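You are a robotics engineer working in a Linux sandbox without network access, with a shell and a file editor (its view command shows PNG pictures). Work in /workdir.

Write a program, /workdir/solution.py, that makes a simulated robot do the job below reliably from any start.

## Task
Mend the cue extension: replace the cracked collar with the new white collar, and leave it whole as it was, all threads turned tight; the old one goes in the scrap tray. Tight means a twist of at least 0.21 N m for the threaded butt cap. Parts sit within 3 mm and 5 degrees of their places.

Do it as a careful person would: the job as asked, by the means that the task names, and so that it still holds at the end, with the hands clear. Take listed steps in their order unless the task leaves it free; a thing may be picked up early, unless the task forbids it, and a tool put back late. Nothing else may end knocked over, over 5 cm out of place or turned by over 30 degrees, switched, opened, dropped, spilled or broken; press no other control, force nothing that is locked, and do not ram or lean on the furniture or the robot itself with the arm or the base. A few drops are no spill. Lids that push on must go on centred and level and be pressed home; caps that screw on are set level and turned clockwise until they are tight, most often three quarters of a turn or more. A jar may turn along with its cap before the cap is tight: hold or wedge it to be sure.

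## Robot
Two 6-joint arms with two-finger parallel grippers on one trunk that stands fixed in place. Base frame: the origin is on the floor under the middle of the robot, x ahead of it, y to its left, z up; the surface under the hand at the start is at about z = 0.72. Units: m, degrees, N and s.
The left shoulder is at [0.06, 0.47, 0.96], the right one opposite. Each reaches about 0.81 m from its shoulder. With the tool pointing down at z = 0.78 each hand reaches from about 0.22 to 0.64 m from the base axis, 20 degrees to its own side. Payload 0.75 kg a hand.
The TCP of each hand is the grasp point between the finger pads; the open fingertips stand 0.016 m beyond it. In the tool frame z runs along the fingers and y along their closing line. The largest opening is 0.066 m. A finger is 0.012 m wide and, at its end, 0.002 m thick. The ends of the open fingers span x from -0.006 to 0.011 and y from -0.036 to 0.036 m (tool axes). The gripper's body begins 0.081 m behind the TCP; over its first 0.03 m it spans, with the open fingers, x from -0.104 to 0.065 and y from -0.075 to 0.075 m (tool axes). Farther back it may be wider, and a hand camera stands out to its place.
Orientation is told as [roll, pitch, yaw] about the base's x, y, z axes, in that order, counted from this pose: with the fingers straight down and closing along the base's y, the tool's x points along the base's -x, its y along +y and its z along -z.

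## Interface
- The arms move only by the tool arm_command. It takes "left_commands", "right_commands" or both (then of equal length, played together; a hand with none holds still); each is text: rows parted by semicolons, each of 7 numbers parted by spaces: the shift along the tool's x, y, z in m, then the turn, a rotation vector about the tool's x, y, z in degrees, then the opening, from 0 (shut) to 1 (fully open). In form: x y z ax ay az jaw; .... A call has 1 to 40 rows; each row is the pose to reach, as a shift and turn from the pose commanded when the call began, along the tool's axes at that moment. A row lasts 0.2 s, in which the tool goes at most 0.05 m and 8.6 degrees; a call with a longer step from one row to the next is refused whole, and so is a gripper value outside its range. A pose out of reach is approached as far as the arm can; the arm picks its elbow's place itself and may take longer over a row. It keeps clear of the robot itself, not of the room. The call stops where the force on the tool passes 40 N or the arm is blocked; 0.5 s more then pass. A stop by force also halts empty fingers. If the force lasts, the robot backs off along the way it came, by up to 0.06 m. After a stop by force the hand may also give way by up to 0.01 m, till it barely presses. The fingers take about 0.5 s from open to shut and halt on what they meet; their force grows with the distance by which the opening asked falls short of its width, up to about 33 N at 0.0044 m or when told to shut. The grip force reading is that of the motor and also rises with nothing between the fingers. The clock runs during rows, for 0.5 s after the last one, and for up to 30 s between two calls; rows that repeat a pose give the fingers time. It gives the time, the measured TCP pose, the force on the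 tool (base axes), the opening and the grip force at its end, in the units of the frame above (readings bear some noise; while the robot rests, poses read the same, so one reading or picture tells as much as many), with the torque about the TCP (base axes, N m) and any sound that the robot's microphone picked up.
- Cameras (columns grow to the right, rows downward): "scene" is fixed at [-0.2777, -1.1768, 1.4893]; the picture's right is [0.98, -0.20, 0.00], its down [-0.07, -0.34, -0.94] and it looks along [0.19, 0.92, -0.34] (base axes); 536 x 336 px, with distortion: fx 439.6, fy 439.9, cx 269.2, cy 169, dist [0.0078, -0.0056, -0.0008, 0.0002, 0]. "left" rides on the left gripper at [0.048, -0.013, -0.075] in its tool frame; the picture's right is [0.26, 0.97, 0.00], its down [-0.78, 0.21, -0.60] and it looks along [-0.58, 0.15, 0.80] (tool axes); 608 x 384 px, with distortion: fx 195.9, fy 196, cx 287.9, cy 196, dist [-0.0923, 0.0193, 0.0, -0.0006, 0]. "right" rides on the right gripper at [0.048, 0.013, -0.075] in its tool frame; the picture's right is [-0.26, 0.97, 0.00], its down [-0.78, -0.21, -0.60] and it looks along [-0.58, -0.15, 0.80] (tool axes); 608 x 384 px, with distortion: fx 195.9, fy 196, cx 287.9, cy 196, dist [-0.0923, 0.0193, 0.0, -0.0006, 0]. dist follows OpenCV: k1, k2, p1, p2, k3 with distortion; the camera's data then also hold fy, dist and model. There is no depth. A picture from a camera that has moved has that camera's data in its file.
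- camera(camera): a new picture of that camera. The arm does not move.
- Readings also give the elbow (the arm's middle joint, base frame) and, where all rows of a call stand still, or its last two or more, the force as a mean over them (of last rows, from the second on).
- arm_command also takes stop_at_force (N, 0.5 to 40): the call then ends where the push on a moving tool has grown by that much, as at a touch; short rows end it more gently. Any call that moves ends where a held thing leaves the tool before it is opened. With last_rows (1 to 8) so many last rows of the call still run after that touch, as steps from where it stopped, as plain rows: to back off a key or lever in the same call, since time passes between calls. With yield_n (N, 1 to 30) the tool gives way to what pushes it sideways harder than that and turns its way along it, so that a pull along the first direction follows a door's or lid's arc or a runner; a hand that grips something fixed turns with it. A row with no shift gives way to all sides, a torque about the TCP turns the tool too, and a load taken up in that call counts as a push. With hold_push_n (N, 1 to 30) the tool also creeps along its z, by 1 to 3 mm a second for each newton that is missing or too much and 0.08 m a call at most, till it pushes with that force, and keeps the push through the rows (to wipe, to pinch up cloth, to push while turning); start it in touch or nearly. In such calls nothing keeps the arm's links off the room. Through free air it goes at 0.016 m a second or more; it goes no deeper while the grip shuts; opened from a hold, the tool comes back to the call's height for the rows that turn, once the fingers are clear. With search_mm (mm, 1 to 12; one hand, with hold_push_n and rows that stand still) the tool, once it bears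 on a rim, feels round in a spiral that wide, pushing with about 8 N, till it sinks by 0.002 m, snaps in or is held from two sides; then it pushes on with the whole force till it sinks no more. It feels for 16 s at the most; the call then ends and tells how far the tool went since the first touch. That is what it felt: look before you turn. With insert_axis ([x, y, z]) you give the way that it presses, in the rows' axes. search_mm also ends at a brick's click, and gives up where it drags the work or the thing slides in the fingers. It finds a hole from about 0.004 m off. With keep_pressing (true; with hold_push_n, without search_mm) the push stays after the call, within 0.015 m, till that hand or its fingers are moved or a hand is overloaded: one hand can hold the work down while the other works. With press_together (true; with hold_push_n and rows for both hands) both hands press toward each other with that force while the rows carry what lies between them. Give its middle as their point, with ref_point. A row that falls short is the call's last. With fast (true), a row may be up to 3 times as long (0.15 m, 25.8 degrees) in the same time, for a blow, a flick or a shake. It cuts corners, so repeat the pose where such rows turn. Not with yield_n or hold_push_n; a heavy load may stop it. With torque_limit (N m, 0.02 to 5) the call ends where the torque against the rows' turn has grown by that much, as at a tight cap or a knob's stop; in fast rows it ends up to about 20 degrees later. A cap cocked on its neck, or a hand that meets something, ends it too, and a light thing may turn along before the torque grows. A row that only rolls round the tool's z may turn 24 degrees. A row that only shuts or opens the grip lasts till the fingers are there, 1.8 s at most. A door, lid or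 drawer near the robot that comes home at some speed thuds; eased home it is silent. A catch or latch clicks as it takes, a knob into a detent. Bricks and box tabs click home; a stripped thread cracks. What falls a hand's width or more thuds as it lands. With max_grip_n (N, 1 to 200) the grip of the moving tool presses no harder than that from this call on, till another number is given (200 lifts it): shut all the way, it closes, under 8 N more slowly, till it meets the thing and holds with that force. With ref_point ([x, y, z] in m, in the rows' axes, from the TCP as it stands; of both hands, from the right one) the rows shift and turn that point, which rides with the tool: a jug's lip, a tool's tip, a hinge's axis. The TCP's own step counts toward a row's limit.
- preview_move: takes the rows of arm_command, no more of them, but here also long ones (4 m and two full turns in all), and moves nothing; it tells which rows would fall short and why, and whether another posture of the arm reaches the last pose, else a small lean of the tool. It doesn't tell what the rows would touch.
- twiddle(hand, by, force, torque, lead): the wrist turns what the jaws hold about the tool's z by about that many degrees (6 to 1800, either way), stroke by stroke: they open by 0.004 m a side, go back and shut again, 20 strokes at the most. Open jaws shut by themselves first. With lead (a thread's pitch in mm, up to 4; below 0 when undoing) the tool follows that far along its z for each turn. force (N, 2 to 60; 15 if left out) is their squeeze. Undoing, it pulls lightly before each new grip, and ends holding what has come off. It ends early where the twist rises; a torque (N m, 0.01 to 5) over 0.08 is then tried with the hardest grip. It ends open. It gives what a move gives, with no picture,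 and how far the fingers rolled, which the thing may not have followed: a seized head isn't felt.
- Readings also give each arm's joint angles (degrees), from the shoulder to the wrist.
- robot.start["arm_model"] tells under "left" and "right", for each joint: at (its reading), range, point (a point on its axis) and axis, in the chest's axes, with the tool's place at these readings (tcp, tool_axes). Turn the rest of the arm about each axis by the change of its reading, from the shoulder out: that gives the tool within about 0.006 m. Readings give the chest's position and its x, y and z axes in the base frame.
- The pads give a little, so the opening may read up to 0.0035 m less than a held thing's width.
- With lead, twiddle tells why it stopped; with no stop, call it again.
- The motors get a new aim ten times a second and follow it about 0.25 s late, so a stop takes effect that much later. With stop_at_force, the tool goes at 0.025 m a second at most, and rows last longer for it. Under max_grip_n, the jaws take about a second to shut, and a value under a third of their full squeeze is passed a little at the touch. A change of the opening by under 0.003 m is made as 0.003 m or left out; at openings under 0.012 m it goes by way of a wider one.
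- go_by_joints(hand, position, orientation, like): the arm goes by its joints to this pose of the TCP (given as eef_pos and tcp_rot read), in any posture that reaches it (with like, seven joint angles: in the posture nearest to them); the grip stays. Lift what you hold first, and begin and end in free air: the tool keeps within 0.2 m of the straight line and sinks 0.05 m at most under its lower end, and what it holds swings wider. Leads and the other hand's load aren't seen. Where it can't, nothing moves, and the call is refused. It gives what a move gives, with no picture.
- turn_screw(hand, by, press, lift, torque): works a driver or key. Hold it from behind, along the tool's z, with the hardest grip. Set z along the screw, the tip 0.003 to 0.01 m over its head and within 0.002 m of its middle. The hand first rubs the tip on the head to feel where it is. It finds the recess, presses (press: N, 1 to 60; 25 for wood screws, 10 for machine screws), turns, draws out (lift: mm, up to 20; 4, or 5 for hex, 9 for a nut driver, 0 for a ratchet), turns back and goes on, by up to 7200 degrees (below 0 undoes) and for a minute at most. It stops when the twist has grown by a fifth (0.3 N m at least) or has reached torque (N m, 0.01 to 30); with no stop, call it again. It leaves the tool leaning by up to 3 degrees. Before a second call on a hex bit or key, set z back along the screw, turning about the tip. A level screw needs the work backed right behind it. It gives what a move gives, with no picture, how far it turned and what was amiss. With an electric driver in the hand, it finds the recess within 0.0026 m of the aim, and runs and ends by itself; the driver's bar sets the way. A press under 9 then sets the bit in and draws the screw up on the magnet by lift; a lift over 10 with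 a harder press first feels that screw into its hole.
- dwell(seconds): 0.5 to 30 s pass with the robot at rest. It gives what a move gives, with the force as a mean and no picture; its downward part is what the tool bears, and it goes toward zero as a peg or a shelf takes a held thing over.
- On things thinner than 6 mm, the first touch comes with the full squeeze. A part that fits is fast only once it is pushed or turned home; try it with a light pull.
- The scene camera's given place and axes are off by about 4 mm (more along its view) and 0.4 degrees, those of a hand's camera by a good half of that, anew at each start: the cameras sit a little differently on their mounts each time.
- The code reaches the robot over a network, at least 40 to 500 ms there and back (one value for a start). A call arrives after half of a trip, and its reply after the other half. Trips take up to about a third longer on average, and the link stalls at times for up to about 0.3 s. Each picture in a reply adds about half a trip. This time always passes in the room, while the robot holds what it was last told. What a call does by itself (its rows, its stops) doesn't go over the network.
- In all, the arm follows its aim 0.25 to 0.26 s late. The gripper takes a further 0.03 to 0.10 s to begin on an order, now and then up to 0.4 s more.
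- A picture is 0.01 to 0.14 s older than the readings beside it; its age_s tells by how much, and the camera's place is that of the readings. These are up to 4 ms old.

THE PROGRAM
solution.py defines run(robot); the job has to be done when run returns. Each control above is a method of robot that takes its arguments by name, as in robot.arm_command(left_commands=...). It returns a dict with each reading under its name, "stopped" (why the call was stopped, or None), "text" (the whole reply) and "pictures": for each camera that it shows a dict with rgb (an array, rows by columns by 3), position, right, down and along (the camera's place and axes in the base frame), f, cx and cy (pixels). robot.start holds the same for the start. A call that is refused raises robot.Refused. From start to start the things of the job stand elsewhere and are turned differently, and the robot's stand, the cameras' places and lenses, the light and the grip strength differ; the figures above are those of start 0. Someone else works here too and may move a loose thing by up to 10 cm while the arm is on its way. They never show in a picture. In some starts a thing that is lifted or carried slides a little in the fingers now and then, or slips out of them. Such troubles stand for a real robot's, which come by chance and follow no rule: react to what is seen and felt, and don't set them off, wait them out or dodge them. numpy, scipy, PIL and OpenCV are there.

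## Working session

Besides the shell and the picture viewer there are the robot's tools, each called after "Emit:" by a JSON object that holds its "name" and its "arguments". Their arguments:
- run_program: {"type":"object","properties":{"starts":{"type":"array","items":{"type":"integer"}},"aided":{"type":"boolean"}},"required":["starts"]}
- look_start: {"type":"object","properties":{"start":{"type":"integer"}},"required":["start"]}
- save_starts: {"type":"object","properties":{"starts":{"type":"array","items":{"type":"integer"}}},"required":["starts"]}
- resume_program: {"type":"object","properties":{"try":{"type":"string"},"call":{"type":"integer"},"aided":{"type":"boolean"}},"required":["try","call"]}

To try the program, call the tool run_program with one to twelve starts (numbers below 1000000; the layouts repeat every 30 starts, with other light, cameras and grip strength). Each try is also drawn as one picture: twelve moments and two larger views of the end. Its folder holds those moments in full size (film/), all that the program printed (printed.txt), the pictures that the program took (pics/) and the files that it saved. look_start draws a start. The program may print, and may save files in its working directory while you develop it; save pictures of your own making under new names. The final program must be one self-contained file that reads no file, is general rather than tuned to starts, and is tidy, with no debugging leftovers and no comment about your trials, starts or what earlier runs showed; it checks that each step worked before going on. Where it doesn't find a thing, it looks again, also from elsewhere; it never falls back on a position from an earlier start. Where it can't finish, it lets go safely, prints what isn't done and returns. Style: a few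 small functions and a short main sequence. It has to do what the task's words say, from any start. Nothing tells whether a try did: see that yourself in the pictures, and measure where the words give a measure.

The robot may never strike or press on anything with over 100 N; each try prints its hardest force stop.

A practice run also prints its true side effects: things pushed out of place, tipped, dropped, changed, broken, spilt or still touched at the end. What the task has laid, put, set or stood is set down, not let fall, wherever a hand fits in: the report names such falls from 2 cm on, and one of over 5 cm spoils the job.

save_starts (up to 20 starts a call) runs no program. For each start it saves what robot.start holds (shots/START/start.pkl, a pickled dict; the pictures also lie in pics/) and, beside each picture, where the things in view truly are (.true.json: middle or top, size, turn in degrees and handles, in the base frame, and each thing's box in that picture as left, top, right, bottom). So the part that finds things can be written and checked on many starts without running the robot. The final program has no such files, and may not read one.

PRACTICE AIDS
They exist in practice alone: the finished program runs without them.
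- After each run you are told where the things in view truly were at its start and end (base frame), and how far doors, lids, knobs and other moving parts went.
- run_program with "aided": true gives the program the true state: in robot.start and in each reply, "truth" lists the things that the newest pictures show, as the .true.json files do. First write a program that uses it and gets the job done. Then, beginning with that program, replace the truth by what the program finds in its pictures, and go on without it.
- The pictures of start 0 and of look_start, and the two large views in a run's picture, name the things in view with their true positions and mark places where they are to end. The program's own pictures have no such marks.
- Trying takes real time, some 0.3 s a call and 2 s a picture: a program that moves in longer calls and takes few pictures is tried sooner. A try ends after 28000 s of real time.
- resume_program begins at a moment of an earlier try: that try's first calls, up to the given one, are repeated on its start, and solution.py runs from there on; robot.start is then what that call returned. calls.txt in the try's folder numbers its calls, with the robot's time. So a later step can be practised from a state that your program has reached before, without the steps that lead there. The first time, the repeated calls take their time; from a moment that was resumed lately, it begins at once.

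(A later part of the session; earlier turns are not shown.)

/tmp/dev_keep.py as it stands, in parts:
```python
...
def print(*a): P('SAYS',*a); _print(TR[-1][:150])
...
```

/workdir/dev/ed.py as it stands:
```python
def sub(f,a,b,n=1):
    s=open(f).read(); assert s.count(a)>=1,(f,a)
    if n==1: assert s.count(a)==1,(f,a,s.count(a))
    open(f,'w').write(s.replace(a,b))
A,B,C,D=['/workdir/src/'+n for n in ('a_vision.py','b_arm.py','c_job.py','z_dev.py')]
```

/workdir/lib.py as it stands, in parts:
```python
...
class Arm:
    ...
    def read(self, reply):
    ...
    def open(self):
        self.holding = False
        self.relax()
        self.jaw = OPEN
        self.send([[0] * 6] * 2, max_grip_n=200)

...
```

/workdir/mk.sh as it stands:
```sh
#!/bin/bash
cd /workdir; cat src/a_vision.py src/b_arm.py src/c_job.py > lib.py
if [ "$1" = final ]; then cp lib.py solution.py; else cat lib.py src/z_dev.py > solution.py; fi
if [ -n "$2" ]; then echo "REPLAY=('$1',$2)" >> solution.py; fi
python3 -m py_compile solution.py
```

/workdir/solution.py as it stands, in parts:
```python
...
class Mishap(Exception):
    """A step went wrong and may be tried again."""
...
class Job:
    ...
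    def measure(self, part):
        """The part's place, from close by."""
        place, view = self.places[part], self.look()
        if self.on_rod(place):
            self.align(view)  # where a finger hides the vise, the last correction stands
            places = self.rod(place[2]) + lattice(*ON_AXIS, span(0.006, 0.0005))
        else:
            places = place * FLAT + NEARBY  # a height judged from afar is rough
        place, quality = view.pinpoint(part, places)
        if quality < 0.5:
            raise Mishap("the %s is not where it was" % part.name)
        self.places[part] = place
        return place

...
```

Emit:
{"name": "run_program", "arguments": {"starts": [5401,5494,6001,6031,6060,6105,6140,6158,6199,6239,6263,6284], "aided": false}}

```text
start 5401: the program ran to its end; ended at 841 s after 547 calls; force stops 0; side effects: none; picture: runs/028_start5401/film.png
truly, at the start (base frame, m): white collar middle [0.312, -0.135, 0.729], turned 48.0 degrees; red wooden sleeve middle [0.415, -0.04, 0.807], turned -90.0 degrees; threaded butt cap middle [0.415, -0.04, 0.855], turned -90.0 degrees; push-on bumper middle [0.415, -0.04, 0.876], turned -90.0 degrees; cracked collar middle [0.415, -0.04, 0.774], turned -90.0 degrees; scrap tray top [0.334, 0.114, 0.724], turned -108.0 degrees; orange scrap tray middle [0.334, 0.114, 0.732], turned -108.0 degrees; red tape gun middle [0.364, 0.365, 0.749], turned 0.0 degrees
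truly, at the end (base frame, m): white collar middle [0.415, -0.04, 0.774], turned 46.0 degrees; silver trim ring middle [0.415, -0.04, 0.788], turned -92.0 degrees; red wooden sleeve middle [0.415, -0.04, 0.807], turned -100.0 degrees; brass balance weight middle [0.415, -0.04, 0.828], turned -94.0 degrees; blue inlay ring middle [0.415, -0.04, 0.84], turned -105.0 degrees; threaded butt cap middle [0.415, -0.04, 0.855], turned -122.0 degrees; push-on bumper middle [0.415, -0.04, 0.876], turned -105.0 degrees; cracked collar middle [0.338, 0.127, 0.733], turned -81.0 degrees; scrap tray top [0.334, 0.114, 0.724], turned -108.0 degrees; red tape gun middle [0.364, 0.365, 0.749], turned 0.0 degrees; orange scrap tray middle [0.334, 0.114, 0.732], turned -108.0 degrees; brown carton back bottom flap middle [0.316, 0.59, 0.731], turned to 0.0 degrees (shut 90.0, open 0.0); brown carton back wall middle [0.405, 0.59, 0.731], turned to 178.0 degrees (shut 90.0, open 0.0)
truly, parts that move: brown carton right bottom flap turns from 90 (shut) to 0 (open) degrees: -0 at the start, -0 to -0 on the way, -0 at the end; brown carton back bottom flap turns from 90 (shut) to 0 (open) degrees: 0 at the start, 0 to 0 on the way, 0 at the end; brown carton right wall turns from 90 (shut) to 0 (open) degrees: 2 at the start, 2 to 2 on the way, 2 at the end; brown carton back wall turns from 90 (shut) to 0 (open) degrees: 178 at the start, 178 to 178 on the way, 178 at the end
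#149 SAYS Trying again: the part is no longer in the fingers
#319 SAYS Trying again: the red sleeve is not where it was
#546 SAYS The cue extension is mended.

start 5494: the program ran to its end; ended at 887 s after 558 calls; force stops 0; side effects: none; picture: runs/028_start5494/film.png
truly, at the start (base frame, m): white collar middle [0.519, 0.235, 0.729], turned 131.0 degrees; silver trim ring middle [0.415, 0.06, 0.788], turned -90.0 degrees; red wooden sleeve middle [0.415, 0.06, 0.807], turned -90.0 degrees; brass balance weight middle [0.415, 0.06, 0.828], turned -90.0 degrees; blue inlay ring middle [0.415, 0.06, 0.84], turned -90.0 degrees; threaded butt cap middle [0.415, 0.06, 0.855], turned -90.0 degrees; push-on bumper middle [0.415, 0.06, 0.876], turned -90.0 degrees; cracked collar middle [0.415, 0.06, 0.774], turned -90.0 degrees; scrap tray top [0.455, -0.1, 0.724], turned -90.0 degrees; orange scrap tray middle [0.455, -0.1, 0.732], turned -90.0 degrees
truly, at the end (base frame, m): brass balance weight middle [0.415, 0.06, 0.828], turned -87.0 degrees; blue inlay ring middle [0.415, 0.06, 0.84], turned -87.0 degrees; threaded butt cap middle [0.415, 0.06, 0.855], turned -119.0 degrees; push-on bumper middle [0.415, 0.06, 0.876], turned -87.0 degrees; cracked collar middle [0.46, -0.097, 0.733], turned -134.0 degrees; scrap tray top [0.455, -0.1, 0.724], turned -90.0 degrees; red tape gun middle [0.364, 0.465, 0.749], turned 0.0 degrees
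truly, parts that move: brown carton right top flap turns from 90 (shut) to 0 (open) degrees: -0 at the start, -0 to -0 on the way, -0 at the end; brown carton back wall turns from 90 (shut) to 0 (open) degrees: 178 at the start, 178 to 178 on the way, 178 at the end; brown carton back top flap turns from 90 (shut) to 0 (open) degrees: 0 at the start, 0 to 0 on the way, 0 at the end
#557 SAYS The cue extension is mended.

start 6001: the program ran to its end; ended at 964 s after 563 calls; force stops 0; side effects: none; picture: runs/028_start6001/film.png
truly, at the start (base frame, m): white collar middle [0.312, -0.135, 0.729], turned 48.0 degrees; silver trim ring middle [0.415, -0.04, 0.788], turned -90.0 degrees; red wooden sleeve middle [0.415, -0.04, 0.807], turned -90.0 degrees; brass balance weight middle [0.415, -0.04, 0.828], turned -90.0 degrees; blue inlay ring middle [0.415, -0.04, 0.84], turned -90.0 degrees; threaded butt cap middle [0.415, -0.04, 0.855], turned -90.0 degrees; push-on bumper middle [0.415, -0.04, 0.876], turned -90.0 degrees; cracked collar middle [0.415, -0.04, 0.774], turned -90.0 degrees; scrap tray top [0.334, 0.114, 0.724], turned -108.0 degrees; orange scrap tray middle [0.334, 0.114, 0.732], turned -108.0 degrees; red tape gun middle [0.364, 0.365, 0.749], turned 0.0 degrees
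truly, at the end (base frame, m): white collar middle [0.415, -0.04, 0.774], turned 49.0 degrees; silver trim ring middle [0.415, -0.041, 0.788], turned -55.0 degrees; red wooden sleeve middle [0.415, -0.04, 0.807], turned -93.0 degrees; brass balance weight middle [0.415, -0.04, 0.828], turned -96.0 degrees; blue inlay ring middle [0.415, -0.041, 0.84], turned -75.0 degrees; threaded butt cap middle [0.415, -0.04, 0.855], turned -136.0 degrees; push-on bumper middle [0.415, -0.04, 0.876], turned -90.0 degrees; cracked collar middle [0.335, 0.122, 0.733], turned -78.0 degrees; scrap tray top [0.334, 0.114, 0.724], turned -108.0 degrees; red tape gun middle [0.364, 0.365, 0.749], turned 0.0 degrees; brown carton back bottom flap middle [0.316, 0.59, 0.731], turned to 0.0 degrees (shut 90.0, open 0.0); orange scrap tray middle [0.334, 0.114, 0.732], turned -108.0 degrees; brown carton back wall middle [0.405, 0.59, 0.731], turned to 178.0 degrees (shut 90.0, open 0.0)
truly, parts that move: brown carton right bottom flap turns from 90 (shut) to 0 (open) degrees: -0 at the start, -0 to -0 on the way, -0 at the end; brown carton back bottom flap turns from 90 (shut) to 0 (open) degrees: 0 at the start, 0 to 0 on the way, 0 at the end; brown carton right wall turns from 90 (shut) to 0 (open) degrees: 2 at the start, 2 to 2 on the way, 2 at the end; brown carton back wall turns from 90 (shut) to 0 (open) degrees: 178 at the start, 178 to 178 on the way, 178 at the end; brown carton right top flap turns from 90 (shut) to 0 (open) degrees: -0 at the start, -0 to -0 on the way, -0 at the end; brown carton back top flap turns from 90 (shut) to 0 (open) degrees: 0 at the start, 0 to 0 on the way, 0 at the end
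#300 SAYS Trying again: the silver ring is not where it was
#562 SAYS The cue extension is mended.

start 6031: the program ran to its end; ended at 865 s after 521 calls; force stops 0; side effects: none; picture: runs/028_start6031/film.png
truly, at the start (base frame, m): white collar middle [0.312, -0.135, 0.729], turned 48.0 degrees; silver trim ring middle [0.415, -0.04, 0.788], turned -90.0 degrees; red wooden sleeve middle [0.415, -0.04, 0.807], turned -90.0 degrees; brass balance weight middle [0.415, -0.04, 0.828], turned -90.0 degrees; blue inlay ring middle [0.415, -0.04, 0.84], turned -90.0 degrees; threaded butt cap middle [0.415, -0.04, 0.855], turned -90.0 degrees; push-on bumper middle [0.415, -0.04, 0.876], turned -90.0 degrees; cracked collar middle [0.415, -0.04, 0.774], turned -90.0 degrees; scrap tray top [0.334, 0.114, 0.724], turned -108.0 degrees; orange scrap tray middle [0.334, 0.114, 0.732], turned -108.0 degrees; red tape gun middle [0.364, 0.365, 0.749], turned 0.0 degrees
truly, at the end (base frame, m): white collar middle [0.415, -0.04, 0.774], turned 47.0 degrees; silver trim ring middle [0.415, -0.04, 0.788], turned -94.0 degrees; red wooden sleeve middle [0.415, -0.04, 0.807], turned -93.0 degrees; brass balance weight middle [0.415, -0.04, 0.828], turned -92.0 degrees; blue inlay ring middle [0.415, -0.04, 0.84], turned -91.0 degrees; threaded butt cap middle [0.415, -0.04, 0.855], turned -138.0 degrees; push-on bumper middle [0.415, -0.04, 0.876], turned -89.0 degrees; cracked collar middle [0.337, 0.12, 0.733], turned -79.0 degrees; scrap tray top [0.334, 0.114, 0.724], turned -108.0 degrees; red tape gun middle [0.364, 0.365, 0.749], turned 0.0 degrees; orange scrap tray middle [0.334, 0.114, 0.732], turned -108.0 degrees; brown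 carton back bottom flap middle [0.316, 0.59, 0.731], turned to 0.0 degrees (shut 90.0, open 0.0); brown carton back wall middle [0.405, 0.59, 0.731], turned to 178.0 degrees (shut 90.0, open 0.0)
truly, parts that move: brown carton right bottom flap turns from 90 (shut) to 0 (open) degrees: -0 at the start, -0 to -0 on the way, -0 at the end; brown carton back bottom flap turns from 90 (shut) to 0 (open) degrees: 0 at the start, 0 to 0 on the way, 0 at the end; brown carton right wall turns from 90 (shut) to 0 (open) degrees: 2 at the start, 2 to 2 on the way, 2 at the end; brown carton back wall turns from 90 (shut) to 0 (open) degrees: 178 at the start, 178 to 178 on the way, 178 at the end
#520 SAYS The cue extension is mended.

start 6060: the program ran to its end; ended at 997 s after 525 calls; force stops 0; side effects: none; picture: runs/028_start6060/film.png
truly, at the start (base frame, m): white collar middle [0.306, 0.049, 0.729], turned 108.0 degrees; silver trim ring middle [0.415, -0.04, 0.788], turned -90.0 degrees; red wooden sleeve middle [0.415, -0.04, 0.807], turned -90.0 degrees; brass balance weight middle [0.415, -0.04, 0.828], turned -90.0 degrees; blue inlay ring middle [0.415, -0.04, 0.84], turned -90.0 degrees; threaded butt cap middle [0.415, -0.04, 0.855], turned -90.0 degrees; push-on bumper middle [0.415, -0.04, 0.876], turned -90.0 degrees; cracked collar middle [0.415, -0.04, 0.774], turned -90.0 degrees; scrap tray top [0.455, -0.2, 0.724], turned -90.0 degrees; orange scrap tray middle [0.455, -0.2, 0.732], turned -90.0 degrees; cue extension leaflet middle [0.619, -0.035, 0.853], turned -91.0 degrees; red tape gun middle [0.364, 0.365, 0.749], turned 0.0 degrees
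truly, at the end (base frame, m): white collar middle [0.415, -0.04, 0.774], turned 86.0 degrees; silver trim ring middle [0.415, -0.04, 0.788], turned -96.0 degrees; red wooden sleeve middle [0.415, -0.04, 0.807], turned -93.0 degrees; brass balance weight middle [0.415, -0.04, 0.828], turned -93.0 degrees; blue inlay ring middle [0.415, -0.041, 0.84], turned -91.0 degrees; threaded butt cap middle [0.415, -0.04, 0.855], turned -116.0 degrees; push-on bumper middle [0.415, -0.04, 0.876], turned -90.0 degrees; cracked collar middle [0.465, -0.194, 0.733], turned -137.0 degrees; scrap tray top [0.455, -0.2, 0.724], turned -90.0 degrees; red tape gun middle [0.364, 0.365, 0.749], turned 0.0 degrees; orange scrap tray middle [0.455, -0.2, 0.732], turned -90.0 degrees; brown carton back bottom flap middle [0.316, 0.59, 0.731], turned to 0.0 degrees (shut 90.0, open 0.0); brown carton back wall middle [0.405, 0.59, 0.731], turned to 178.0 degrees (shut 90.0, open 0.0)
truly, parts that move: brown carton right bottom flap turns from 90 (shut) to 0 (open) degrees: -0 at the start, -0 to -0 on the way, -0 at the end; brown carton back bottom flap turns from 90 (shut) to 0 (open) degrees: 0 at the start, 0 to 0 on the way, 0 at the end; brown carton right wall turns from 90 (shut) to 0 (open) degrees: 2 at the start, 2 to 2 on the way, 2 at the end; brown carton back wall turns from 90 (shut) to 0 (open) degrees: 178 at the start, 178 to 178 on the way, 178 at the end
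#524 SAYS The cue extension is mended.

start 6105: the program ran to its end; ended at 900 s after 551 calls; force stops 0; side effects: none; picture: runs/028_start6105/film.png
truly, at the start (base frame, m): white collar middle [0.323, 0.131, 0.729], turned -164.0 degrees; silver trim ring middle [0.415, -0.04, 0.788], turned -90.0 degrees; red wooden sleeve middle [0.415, -0.04, 0.807], turned -90.0 degrees; brass balance weight middle [0.415, -0.04, 0.828], turned -90.0 degrees; blue inlay ring middle [0.415, -0.04, 0.84], turned -90.0 degrees; threaded butt cap middle [0.415, -0.04, 0.855], turned -90.0 degrees; push-on bumper middle [0.415, -0.04, 0.876], turned -90.0 degrees; cracked collar middle [0.415, -0.04, 0.774], turned -90.0 degrees; scrap tray top [0.455, -0.2, 0.724], turned -90.0 degrees; orange scrap tray middle [0.455, -0.2, 0.732], turned -90.0 degrees; cue extension leaflet middle [0.674, 0.019, 0.853], turned -97.0 degrees; red tape gun middle [0.364, 0.365, 0.749], turned 0.0 degrees
truly, at the end (base frame, m): white collar middle [0.415, -0.04, 0.774], turned 124.0 degrees; silver trim ring middle [0.415, -0.04, 0.788], turned -93.0 degrees; red wooden sleeve middle [0.415, -0.04, 0.807], turned -93.0 degrees; brass balance weight middle [0.415, -0.04, 0.828], turned -91.0 degrees; threaded butt cap middle [0.415, -0.04, 0.855], turned -122.0 degrees; push-on bumper middle [0.415, -0.04, 0.876], turned -90.0 degrees; cracked collar middle [0.464, -0.192, 0.733], turned -107.0 degrees; scrap tray top [0.455, -0.2, 0.724], turned -90.0 degrees; red tape gun middle [0.364, 0.365, 0.749], turned 0.0 degrees; orange scrap tray middle [0.455, -0.2, 0.732], turned -90.0 degrees; brown carton back bottom flap middle [0.316, 0.59, 0.731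], turned to 0.0 degrees (shut 90.0, open 0.0)
truly, parts that move: brown carton right bottom flap turns from 90 (shut) to 0 (open) degrees: -0 at the start, -0 to -0 on the way, -0 at the end; brown carton back bottom flap turns from 90 (shut) to 0 (open) degrees: 0 at the start, 0 to 0 on the way, 0 at the end; brown carton right wall turns from 90 (shut) to 0 (open) degrees: 2 at the start, 2 to 2 on the way, 2 at the end; brown carton back wall turns from 90 (shut) to 0 (open) degrees: 178 at the start, 178 to 178 on the way, 178 at the end
#550 SAYS The cue extension is mended.

start 6140: the program ran to its end; ended at 984 s after 550 calls; force stops 0; side effects: none; picture: runs/028_start6140/film.png
truly, at the start (base frame, m): white collar middle [0.33, 0.18, 0.729], turned 67.0 degrees; silver trim ring middle [0.415, -0.04, 0.788], turned -90.0 degrees; red wooden sleeve middle [0.415, -0.04, 0.807], turned -90.0 degrees; brass balance weight middle [0.415, -0.04, 0.828], turned -90.0 degrees; blue inlay ring middle [0.415, -0.04, 0.84], turned -90.0 degrees; threaded butt cap middle [0.415, -0.04, 0.855], turned -90.0 degrees; push-on bumper middle [0.415, -0.04, 0.876], turned -90.0 degrees; cracked collar middle [0.415, -0.04, 0.774], turned -90.0 degrees; scrap tray top [0.455, -0.2, 0.724], turned -90.0 degrees; orange scrap tray middle [0.455, -0.2, 0.732], turned -90.0 degrees; red tape gun middle [0.364, 0.365, 0.749], turned 0.0 degrees
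truly, at the end (base frame, m): white collar middle [0.415, -0.04, 0.774], turned 42.0 degrees; red wooden sleeve middle [0.415, -0.04, 0.807], turned -92.0 degrees; brass balance weight middle [0.415, -0.04, 0.828], turned -92.0 degrees; push-on bumper middle [0.415, -0.04, 0.876], turned -88.0 degrees; cracked collar middle [0.461, -0.196, 0.733], turned -108.0 degrees; scrap tray top [0.455, -0.2, 0.724], turned -90.0 degrees; red tape gun middle [0.364, 0.365, 0.749], turned 0.0 degrees; orange scrap tray middle [0.455, -0.2, 0.732], turned -90.0 degrees; brown carton back bottom flap middle [0.316, 0.59, 0.731], turned to 0.0 degrees (shut 90.0, open 0.0); brown carton back wall middle [0.405, 0.59, 0.731], turned to 178.0 degrees (shut 90.0, open 0.0)
truly, parts that move: brown carton right bottom flap turns from 90 (shut) to 0 (open) degrees: -0 at the start, -0 to -0 on the way, -0 at the end; brown carton back bottom flap turns from 90 (shut) to 0 (open) degrees: 0 at the start, 0 to 0 on the way, 0 at the end; brown carton right wall turns from 90 (shut) to 0 (open) degrees: 2 at the start, 2 to 2 on the way, 2 at the end; brown carton back wall turns from 90 (shut) to 0 (open) degrees: 178 at the start, 178 to 178 on the way, 178 at the end; brown carton right top flap turns from 90 (shut) to 0 (open) degrees: -0 at the start, -0 to -0 on the way, -0 at the end; brown carton back top flap turns from 90 (shut) to 0 (open) degrees: 0 at the start, 0 to 0 on the way, 0 at the end
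#549 SAYS The cue extension is mended.

start 6158: the program ran to its end; ended at 1022 s after 607 calls; force stops 0; side effects: none; picture: runs/028_start6158/film.png
truly, at the start (base frame, m): white collar middle [0.237, 0.15, 0.729], turned 142.0 degrees; silver trim ring middle [0.415, 0.06, 0.788], turned -90.0 degrees; red wooden sleeve middle [0.415, 0.06, 0.807], turned -90.0 degrees; brass balance weight middle [0.415, 0.06, 0.828], turned -90.0 degrees; blue inlay ring middle [0.415, 0.06, 0.84], turned -90.0 degrees; threaded butt cap middle [0.415, 0.06, 0.855], turned -90.0 degrees; push-on bumper middle [0.415, 0.06, 0.876], turned -90.0 degrees; cracked collar middle [0.415, 0.06, 0.774], turned -90.0 degrees; scrap tray top [0.455, -0.1, 0.724], turned -90.0 degrees; orange scrap tray middle [0.455, -0.1, 0.732], turned -90.0 degrees
truly, at the end (base frame, m): white collar middle [0.415, 0.06, 0.774], turned -153.0 degrees; red wooden sleeve middle [0.415, 0.06, 0.807], turned -85.0 degrees; brass balance weight middle [0.415, 0.06, 0.828], turned -87.0 degrees; blue inlay ring middle [0.415, 0.06, 0.84], turned -88.0 degrees; threaded butt cap middle [0.415, 0.06, 0.855], turned -129.0 degrees; push-on bumper middle [0.415, 0.06, 0.876], turned -89.0 degrees; cracked collar middle [0.461, -0.098, 0.733], turned -112.0 degrees; scrap tray top [0.455, -0.1, 0.724], turned -90.0 degrees; red tape gun middle [0.364, 0.465, 0.749], turned 0.0 degrees
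truly, parts that move: brown carton back wall turns from 90 (shut) to 0 (open) degrees: 178 at the start, 178 to 178 on the way, 178 at the end; brown carton back top flap turns from 90 (shut) to 0 (open) degrees: 0 at the start, 0 to 0 on the way, 0 at the end; brown carton back bottom flap turns from 90 (shut) to 0 (open) degrees: 0 at the start, 0 to 0 on the way, 0 at the end; brown carton right wall turns from 90 (shut) to 0 (open) degrees: 2 at the start, 2 to 2 on the way, 2 at the end; brown carton right top flap turns from 90 (shut) to 0 (open) degrees: -0 at the start, -0 to -0 on the way, -0 at the end; brown carton right bottom flap turns from 90 (shut) to 0 (open) degrees: -0 at the start, -0 to -0 on the way, -0 at the end
#606 SAYS The cue extension is mended.

start 6199: the program ran to its end; ended at 1029 s after 569 calls; force stops 0; side effects: none; picture: runs/028_start6199/film.png
truly, at the start (base frame, m): white collar middle [0.322, -0.057, 0.729], turned 0.0 degrees; silver trim ring middle [0.415, 0.06, 0.788], turned -90.0 degrees; red wooden sleeve middle [0.415, 0.06, 0.807], turned -90.0 degrees; brass balance weight middle [0.415, 0.06, 0.828], turned -90.0 degrees; blue inlay ring middle [0.415, 0.06, 0.84], turned -90.0 degrees; threaded butt cap middle [0.415, 0.06, 0.855], turned -90.0 degrees; push-on bumper middle [0.415, 0.06, 0.876], turned -90.0 degrees; cracked collar middle [0.415, 0.06, 0.774], turned -90.0 degrees; scrap tray top [0.455, -0.1, 0.724], turned -90.0 degrees; orange scrap tray middle [0.455, -0.1, 0.732], turned -90.0 degrees; cue extension leaflet middle [0.694, 0.097, 0.853], turned -97.0 degrees; red tape gun middle [0.364, 0.465, 0.749], turned 0.0 degrees
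truly, at the end (base frame, m): threaded butt cap middle [0.415, 0.06, 0.855], turned -113.0 degrees; push-on bumper middle [0.415, 0.06, 0.876], turned -98.0 degrees; cracked collar middle [0.457, -0.099, 0.733], turned -151.0 degrees; scrap tray top [0.455, -0.1, 0.724], turned -90.0 degrees; red tape gun middle [0.364, 0.465, 0.749], turned 0.0 degrees; orange scrap tray middle [0.455, -0.1, 0.732], turned -90.0 degrees
truly, parts that move: brown carton right top flap turns from 90 (shut) to 0 (open) degrees: -0 at the start, -0 to -0 on the way, -0 at the end; brown carton back wall turns from 90 (shut) to 0 (open) degrees: 178 at the start, 178 to 178 on the way, 178 at the end; brown carton right bottom flap turns from 90 (shut) to 0 (open) degrees: -0 at the start, -0 to -0 on the way, -0 at the end; brown carton back bottom flap turns from 90 (shut) to 0 (open) degrees: 0 at the start, 0 to 0 on the way, 0 at the end; brown carton back top flap turns from 90 (shut) to 0 (open) degrees: 0 at the start, 0 to 0 on the way, 0 at the end; brown carton right wall turns from 90 (shut) to 0 (open) degrees: 2 at the start, 2 to 2 on the way, 2 at the end
#312 SAYS Trying again: the silver ring is not where it was
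#568 SAYS The cue extension is mended.

start 6239: the program ran to its end; ended at 989 s after 549 calls; force stops 0; side effects: none; picture: runs/028_start6239/film.png
truly, at the start (base frame, m): white collar middle [0.52, -0.217, 0.729], turned 74.0 degrees; silver trim ring middle [0.477, -0.18, 0.788], turned -135.0 degrees; red wooden sleeve middle [0.477, -0.18, 0.807], turned -135.0 degrees; brass balance weight middle [0.477, -0.18, 0.828], turned -135.0 degrees; blue inlay ring middle [0.477, -0.18, 0.84], turned -135.0 degrees; threaded butt cap middle [0.477, -0.18, 0.855], turned -135.0 degrees; push-on bumper middle [0.477, -0.18, 0.876], turned -135.0 degrees; cracked collar middle [0.477, -0.18, 0.774], turned -135.0 degrees; scrap tray top [0.416, -0.098, 0.724], turned -144.0 degrees; orange scrap tray middle [0.416, -0.098, 0.732], turned -144.0 degrees
truly, at the end (base frame, m): white collar middle [0.477, -0.18, 0.774], turned 0.0 degrees; silver trim ring middle [0.478, -0.18, 0.788], turned -109.0 degrees; red wooden sleeve middle [0.478, -0.18, 0.807], turned -144.0 degrees; brass balance weight middle [0.477, -0.18, 0.828], turned -138.0 degrees; blue inlay ring middle [0.477, -0.18, 0.84], turned -135.0 degrees; threaded butt cap middle [0.477, -0.18, 0.855], turned -96.0 degrees; push-on bumper middle [0.477, -0.18, 0.876], turned -137.0 degrees; cracked collar middle [0.42, -0.095, 0.733], turned -111.0 degrees; scrap tray top [0.416, -0.098, 0.724], turned -144.0 degrees; orange scrap tray middle [0.416, -0.098, 0.732], turned -144.0 degrees
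#292 SAYS Trying again: the silver ring is not where it was
#548 SAYS The cue extension is mended.

start 6263: the program ran to its end; ended at 829 s after 559 calls; force stops 0; side effects: none; picture: runs/028_start6263/film.png
truly, at the start (base frame, m): white collar middle [0.49, 0.212, 0.729], turned 5.0 degrees; red wooden sleeve middle [0.515, 0.11, 0.807], turned -90.0 degrees; threaded butt cap middle [0.515, 0.11, 0.855], turned -90.0 degrees; cracked collar middle [0.515, 0.11, 0.774], turned -90.0 degrees; scrap tray top [0.555, -0.05, 0.724], turned -90.0 degrees; orange scrap tray middle [0.555, -0.05, 0.732], turned -90.0 degrees; red tape gun middle [0.464, 0.515, 0.749], turned 0.0 degrees
truly, at the end (base frame, m): white collar middle [0.515, 0.11, 0.774], turned -4.0 degrees; silver trim ring middle [0.515, 0.11, 0.788], turned -90.0 degrees; red wooden sleeve middle [0.515, 0.11, 0.807], turned -81.0 degrees; brass balance weight middle [0.515, 0.109, 0.828], turned -91.0 degrees; blue inlay ring middle [0.515, 0.11, 0.84], turned -88.0 degrees; threaded butt cap middle [0.515, 0.11, 0.855], turned -92.0 degrees; push-on bumper middle [0.515, 0.11, 0.876], turned -105.0 degrees; cracked collar middle [0.564, -0.048, 0.733], turned -120.0 degrees; scrap tray top [0.556, -0.05, 0.724], turned -90.0 degrees; red tape gun middle [0.464, 0.515, 0.749], turned 0.0 degrees
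truly, parts that move: brown carton right top flap turns from 90 (shut) to 0 (open) degrees: -0 at the start, -0 to -0 on the way, -0 at the end; brown carton right wall turns from 90 (shut) to 0 (open) degrees: 2 at the start, 2 to 2 on the way, 2 at the end; brown carton right bottom flap turns from 90 (shut) to 0 (open) degrees: -0 at the start, -0 to -0 on the way, -0 at the end; brown carton back wall turns from 90 (shut) to 0 (open) degrees: 178 at the start, 178 to 178 on the way, 178 at the end
#558 SAYS The cue extension is mended.

start 6284: the program ran to its end; ended at 974 s after 577 calls; force stops 0; side effects: none; picture: runs/028_start6284/film.png
truly, at the start (base frame, m): white collar middle [0.395, 0.138, 0.729], turned 110.0 degrees; silver trim ring middle [0.465, 0.06, 0.788], turned -90.0 degrees; red wooden sleeve middle [0.465, 0.06, 0.807], turned -90.0 degrees; brass balance weight middle [0.465, 0.06, 0.828], turned -90.0 degrees; blue inlay ring middle [0.465, 0.06, 0.84], turned -90.0 degrees; threaded butt cap middle [0.465, 0.06, 0.855], turned -90.0 degrees; push-on bumper middle [0.465, 0.06, 0.876], turned -90.0 degrees; cracked collar middle [0.465, 0.06, 0.774], turned -90.0 degrees; scrap tray top [0.505, -0.1, 0.724], turned -90.0 degrees; orange scrap tray middle [0.505, -0.1, 0.732], turned -90.0 degrees
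truly, at the end (base frame, m): white collar middle [0.465, 0.06, 0.774], turned 135.0 degrees; silver trim ring middle [0.465, 0.06, 0.788], turned -87.0 degrees; red wooden sleeve middle [0.465, 0.06, 0.807], turned -81.0 degrees; brass balance weight middle [0.465, 0.06, 0.828], turned -87.0 degrees; blue inlay ring middle [0.465, 0.06, 0.84], turned -89.0 degrees; threaded butt cap middle [0.465, 0.06, 0.855], turned -130.0 degrees; push-on bumper middle [0.465, 0.06, 0.876], turned -91.0 degrees; cracked collar middle [0.507, -0.097, 0.733], turned -130.0 degrees; scrap tray top [0.505, -0.1, 0.724], turned -90.0 degrees; red tape gun middle [0.414, 0.465, 0.749], turned 0.0 degrees
truly, parts that move: brown carton right top flap turns from 90 (shut) to 0 (open) degrees: -0 at the start, -0 to -0 on the way, -0 at the end; brown carton back wall turns from 90 (shut) to 0 (open) degrees: 178 at the start, 178 to 178 on the way, 178 at the end; brown carton back top flap turns from 90 (shut) to 0 (open) degrees: 0 at the start, 0 to 0 on the way, 0 at the end; brown carton right wall turns from 90 (shut) to 0 (open) degrees: 2 at the start, 2 to 2 on the way, 2 at the end
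#316 SAYS Trying again: the silver ring is not where it was
#576 SAYS The cue extension is mended.
```

```bash
cd /workdir && for f in runs/02[678]_start*/trace.txt; do python3 - $f <<'EOF'
import sys,re,numpy as np
T=open(sys.argv[1]).read().split('\n')
for i,l in enumerate(T):
    if 'not where it was' in l and 'Stopped' not in l:
        before=[t for t in T[:i] if ' spot ' in t or ' measure ' in t][-1]; after=[t for t in T[i:] if ' spot ' in t and 'None' not in t][0]
        g=lambda t:np.array(re.search(r'\[(.*?)\]',t).group(1).split(),float)
        print(sys.argv[1].split('/')[1],l[:4],l.split(':')[1][:18],'moved %.0f mm'%np.linalg.norm((g(before)-g(after))[:2]),g(before)[:2].round(),g(after)[:2].round())
EOF
done; python3 - <<'EOF'
import glob,re,numpy as np,collections
Q=collections.defaultdict(list)
for f in glob.glob('/workdir/runs/02[678]_start*/trace.txt'):
    part=None
    for l in open(f):
        m=re.match(r'#\d+ (TAKE_OFF|SCRAP|PUT_ON) (.*)',l)
        if m: part=m.group(2)
        m=re.match(r'#\d+  (spot|measure) \[(.*?)\] ([\d.]+) ([\d.]+)',l)
        if m and part:
            z=float(m.group(2).split()[2]); Q[part,m.group(1),'rod' if z>30 else 'table'].append((float(m.group(3))+float(m.group(4)))/2)
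for k in sorted(Q): print(k,len(Q[k]),np.percentile(Q[k],[0,5,50]).round(2))
EOF
```

```text
027_start5401 #256  the white collar  moved 79 mm [ 331. -142.] [ 341. -221.]
027_start5494 #376  the red sleeve is moved 94 mm [388. 190.] [418. 278.]
027_start5526 #389  the blue ring is  moved 86 mm [401. 204.] [332. 256.]
028_start5401 #319  the red sleeve is moved 56 mm [ 452. -276.] [ 397. -268.]
028_start6001 #300  the silver ring i moved 65 mm [ 355. -201.] [ 325. -259.]
028_start6199 #312  the silver ring i moved 81 mm [345. 214.] [348. 294.]
028_start6239 #292  the silver ring i moved 58 mm [ 340. -264.] [ 283. -254.]
028_start6284 #316  the silver ring i moved 90 mm [473. 252.] [545. 198.]
('blue ring', 'measure', 'rod') 56 [0.66 0.7  0.79]
('blue ring', 'measure', 'table') 55 [0.84 0.87 0.92]
('blue ring', 'spot', 'rod') 55 [0.75 0.78 0.83]
('blue ring', 'spot', 'table') 57 [0.89 0.92 0.98]
('brass weight', 'measure', 'rod') 58 [0.7  0.73 0.77]
('brass weight', 'measure', 'table') 54 [0.84 0.86 0.92]
('brass weight', 'spot', 'rod') 56 [0.7  0.74 0.8 ]
('brass weight', 'spot', 'table') 55 [0.86 0.89 0.96]
('bumper', 'measure', 'rod') 56 [0.86 0.89 0.96]
('bumper', 'measure', 'table') 54 [1. 1. 1.]
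('bumper', 'spot', 'rod') 83 [0.72 0.94 0.97]
('bumper', 'spot', 'table') 55 [1. 1. 1.]
('butt cap', 'measure', 'rod') 302 [0.73 0.79 0.86]
('butt cap', 'measure', 'table') 54 [0.88 0.89 0.92]
('butt cap', 'spot', 'rod') 82 [0.77 0.79 0.85]
('butt cap', 'spot', 'table') 55 [0.83 0.88 0.96]
('cracked collar', 'measure', 'rod') 56 [0.65 0.69 0.75]
('cracked collar', 'measure', 'table') 28 [0.74 0.78 0.85]
('cracked collar', 'spot', 'rod') 31 [0.79 0.81 0.83]
('cracked collar', 'spot', 'table') 80 [0.8  0.85 0.88]
('red sleeve', 'measure', 'rod') 56 [0.7  0.72 0.77]
('red sleeve', 'measure', 'table') 78 [0.88 0.88 0.92]
('red sleeve', 'spot', 'rod') 55 [0.68 0.69 0.74]
('red sleeve', 'spot', 'table') 71 [0.92 0.95 0.97]
('silver ring', 'measure', 'rod') 56 [0.54 0.59 0.67]
('silver ring', 'measure', 'table') 56 [0.69 0.75 0.85]
('silver ring', 'spot', 'rod') 56 [0.57 0.62 0.74]
('silver ring', 'spot', 'table') 64 [0.74 0.82 0.94]
('white collar', 'measure', 'table') 74 [0.72 0.8  0.88]
('white collar', 'spot', 'rod') 28 [0.84 0.84 0.86]
('white collar', 'spot', 'table') 57 [0.8  0.82 0.87]
```

```bash
cd /workdir && cat > dev/shares.py <<'EOF'
import sys; sys.path.insert(0,'/workdir')
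import pickle,glob,re,collections
from lib import *
Q=collections.defaultdict(list); H=[]
for f in sorted(glob.glob('/workdir/runs/%s_start*/trace.txt'%sys.argv[1])):
    T=open(f).read().split('\n'); ctx=''; run=f.split('/')[-2]
    for l in T:
        m=re.match(r'#\d+ (TAKE_OFF|SCRAP|PUT_ON|slide_on|press_home|calibrate|park)',l)
        if m: ctx=m.group(1)
        m=re.match(r'#(\d+)   vise share ([\d.]+)',l)
        if m and ctx!='calibrate': Q[ctx].append((float(m.group(2)),run,m.group(1)))
        m=re.match(r'#(\d+)  hold .* lean ([-\d.]+) ([\d.]+) at',l)
        if m: H.append((float(m.group(3)),run,m.group(1),m.group(2)))
for k in Q: print(k,len(Q[k]),sorted(Q[k])[:6])
print('hold',len(H),sorted(H)[:6])
EOF
python3 dev/shares.py '02[678]'; grep -h -E "STOP|since the first" runs/02[678]_start*/trace.txt | cut -c1-90 | sed -E 's/^#[0-9]+ +//; s/[0-9]+(\.[0-9]+)?/N/g' | sort | uniq -c | sort -rn | head; grep -h "settle x12" runs/028_start*/trace.txt | wc -l; grep -h "settle x" runs/028_start*/trace.txt | wc -l
```

```text
TAKE_OFF 2 [(0.54, '027_start5180', '111'), (0.6, '028_start6239', '109')]
hold 1018 [(0.64, '026_start5039', '272', '10.0'), (0.64, '027_start5401', '211', '10.0'), (0.64, '028_start6140', '351', '10.0'), (0.66, '026_start5041', '264', '10.0'), (0.66, '026_start5041', '267', '10.0'), (0.66, '027_start5180', '299', '16.0')]
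     14 STOP stopped in row N (right hand): the torque grew by the amount asked; the comma
     12 STOP stopped in row N (left hand): the torque grew by the amount asked; the comman
     11 STOP stopped in row N (right hand): it sank and bears again, or is held from two si
      8 STOP stopped in row N (left hand): it sank and bears again, or is held from two sid
      2 STOP stopped in row N (right hand): the torque grew by the amount asked; the comman
      2 STOP stopped in row N (left hand): the torque grew by the amount asked; the command
      2 STOP  ['the left tool went since the first touch: [-N, N, -N]']
      1 STOP stopped in row N (right hand): the held thing left the tool; the commanded pos
      1 STOP stopped in row N (right hand): the force on the tool passed its limit at N N 
      1 STOP  ['the right tool went since the first touch: [N, -N, -N]']
0
466
```

```bash
cd /workdir && python3 - <<'EOF'
import sys; sys.path.insert(0,'dev')
from ed import *
sub(C,'''        if quality < 0.5:
            raise Mishap("the %s is not where it was"''','''        if quality < 0.45:
            raise Mishap("the %s is not where it was"''')
EOF
./mk.sh final; md5sum solution.py; cp solution.py /tmp/final_029.py; awk 'length>100' solution.py; diff /tmp/final_025.py solution.py; python3 -m pyflakes solution.py 2>&1 | head; python3 -c "print([s%30 for s in (7022,7055,7089,7120,7151,7183,7217,7248,7281,7312,7345,7376)])"
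```

```text
fb8a36cde259b95fa1f3a1c278f59efc  solution.py
24a25
> SPOTS = GRID[::3, ::3].reshape(-1, 3)
239c240
<         """For each cell of the grid, the radius of the bare table that is seen round it."""
---
>         """For each of the spots, the radius of the bare table that is seen round it."""
243c244,245
<         return CELL * cv2.distanceTransform(self.sample(bare, self.project(GRID)), cv2.DIST_L2, 5)
---
>         cells = cv2.distanceTransform(self.sample(bare, self.project(GRID)), cv2.DIST_L2, 5)
>         return CELL * cells[::3, ::3].ravel()
385a388
> FRONT = 0.174  # the edge of the plank that the arms stand on
462a466,469
>     def front(self):
>         """How far ahead the robot's own front edge lies, in the corrected readings."""
>         return FRONT + self.pose()[0][0] - self.kinematics(self.q)[0][0]
> 
589c596
<         """Come down on the pose from just above it, step by step, until something bears."""
---
>         """Come down on the pose from just above it, step by step; true once something bears."""
592c599
<         for depth in np.arange(-0.003, 0.016, 0.004):
---
>         for depth in np.arange(-0.003, 0.024, 0.004):
595c602,603
<                 return
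---
>                 return True
>         return False
640d647
< SPOTS = GRID[::3, ::3].reshape(-1, 3)
643c650
< PLANK = lattice(0.172, span(0.16, 0.02), [0.08, 0.1, 0.12, 0.14])  # the robot's own front edge
---
> PLANK = lattice(0, span(0.16, 0.02), [0.08, 0.1, 0.12, 0.14])
662c669,670
<         self.usable = SPOTS[:, 0] > 0.26  # the spots where a part may be parked
---
>         self.misses = []  # the arms and leans that have failed since the last good grasp
>         self.room = np.full(len(SPOTS), 0.027)  # until seen bare, a spot counts as cramped
764c772
<         arm, lens_found = self.arm, False
---
>         arm, lens_found, seen = self.arm, False, 0
773c781,783
<             self.look(at_vise=True)
---
>             seen += self.align(arm.look())
>         if seen < 2:
>             raise Mishap("the vise is not in view")
805c815,817
<         return self.look(at_vise=self.on_rod(point))
---
>         view = self.look(at_vise=self.on_rod(point))
>         self.room = np.maximum(self.room, view.room())
>         return view
860c872
<         if quality < 0.5:
---
>         if quality < 0.45:
906,907c918
<         drift = arm.pose()[0] - arm.kinematics(arm.q)[0]
<         points = np.vstack([self.obstacles(part), PLANK + [drift[0], place[1], 0]])
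---
>         points = np.vstack([self.obstacles(part), PLANK + [arm.front(), place[1], 0]])
942c953,954
<         for arm, lean in finishers + [(arm, lean) for lean in LEANS for arm in self.arms]:
---
>         ways = finishers + [(arm, lean) for lean in LEANS for arm in self.arms]
>         for arm, lean in sorted(ways, key=self.misses.count):
948,949c960,961
<     def parking(self, allowed):
<         """The best of the allowed spots for the held part, with the tool's axes, or None."""
---
>     def parking(self, room):
>         """The best spot for the held part, by the room round each, and the tool's axes, or None."""
951,959c963,972
<         allowed = allowed & (apart(SPOTS, self.rod(0)) > 0.125)
<         allowed &= apart(SPOTS, self.tray[1]) > 0.11
<         allowed &= (SPOTS - self.rod(0)) @ self.vise[0][:, 0] < 0.035  # the leaflet stands behind
<         for other in set(self.places) - {part}:
<             allowed &= apart(SPOTS, self.places[other]) > 0.065
<         spots = SPOTS[allowed]
<         strain = np.maximum(np.abs(apart(spots, arm.shoulder()) - 0.47) - 0.06, 0)
<         strain += np.maximum(0.3 - spots[:, 0], 0)
<         spots = [spot for spot in spots[np.argsort(apart(spots, self.rod(0)) + 2 * strain)]
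---
>         ahead = SPOTS[:, 0] - arm.front()
>         behind = (SPOTS - self.rod(0)) @ self.vise[0][:, 0]  # toward the leaflet
>         gaps = [apart(SPOTS, place) - 0.05 for other, place in self.places.items()
>                 if other is not part]
>         spare = np.min([room - 0.026, ahead - 0.088, 0.05 - behind, *gaps,
>                         apart(SPOTS, self.rod(0)) - 0.11, apart(SPOTS, self.tray[1]) - 0.095], 0)
>         strain = np.maximum(np.abs(apart(SPOTS, arm.shoulder()) - 0.47) - 0.06, 0)
>         strain += np.maximum(0.125 - ahead, 0)
>         cost = apart(SPOTS, self.rod(0)) + 2 * strain + 20 * np.maximum(0.014 - spare, 0)
>         spots = [spot for spot in SPOTS[spare > 0][np.argsort(cost[spare > 0])]
974a988
>         self.misses.append((arm, lean))
985c999
<         self.lean = lean
---
>         self.lean, self.misses = lean, []
1032c1046
<         """Lower the held part and let go; false if something keeps it from getting down."""
---
>         """Lower the held part and let go; false if it does not come to bear at that height."""
1034,1035c1048,1049
<         self.arm.lower_until_touch(*self.carrying(place, R))
<         if self.held_place()[2] > place[2] + 0.016:
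---
>         bears = self.arm.lower_until_touch(*self.carrying(place, R))
>         if not bears or self.held_place()[2] > place[2] + 0.016:
1042c1056,1057
<         while spot := self.parking(self.usable):
---
>         untried = np.ones(len(SPOTS), bool)
>         while spot := self.parking(self.room * untried):
1045c1060
<             bare = self.parking(self.usable & (view.room()[::3, ::3].ravel() > 0.038))
---
>             bare = self.parking(view.room() * untried)
1050c1065
<             self.usable &= apart(SPOTS, spot[0]) > 0.03
---
>             untried &= apart(SPOTS, spot[0]) > 0.03
python3.13: No module named pyflakes
[2, 5, 9, 10, 11, 13, 17, 18, 21, 22, 25, 26]
```

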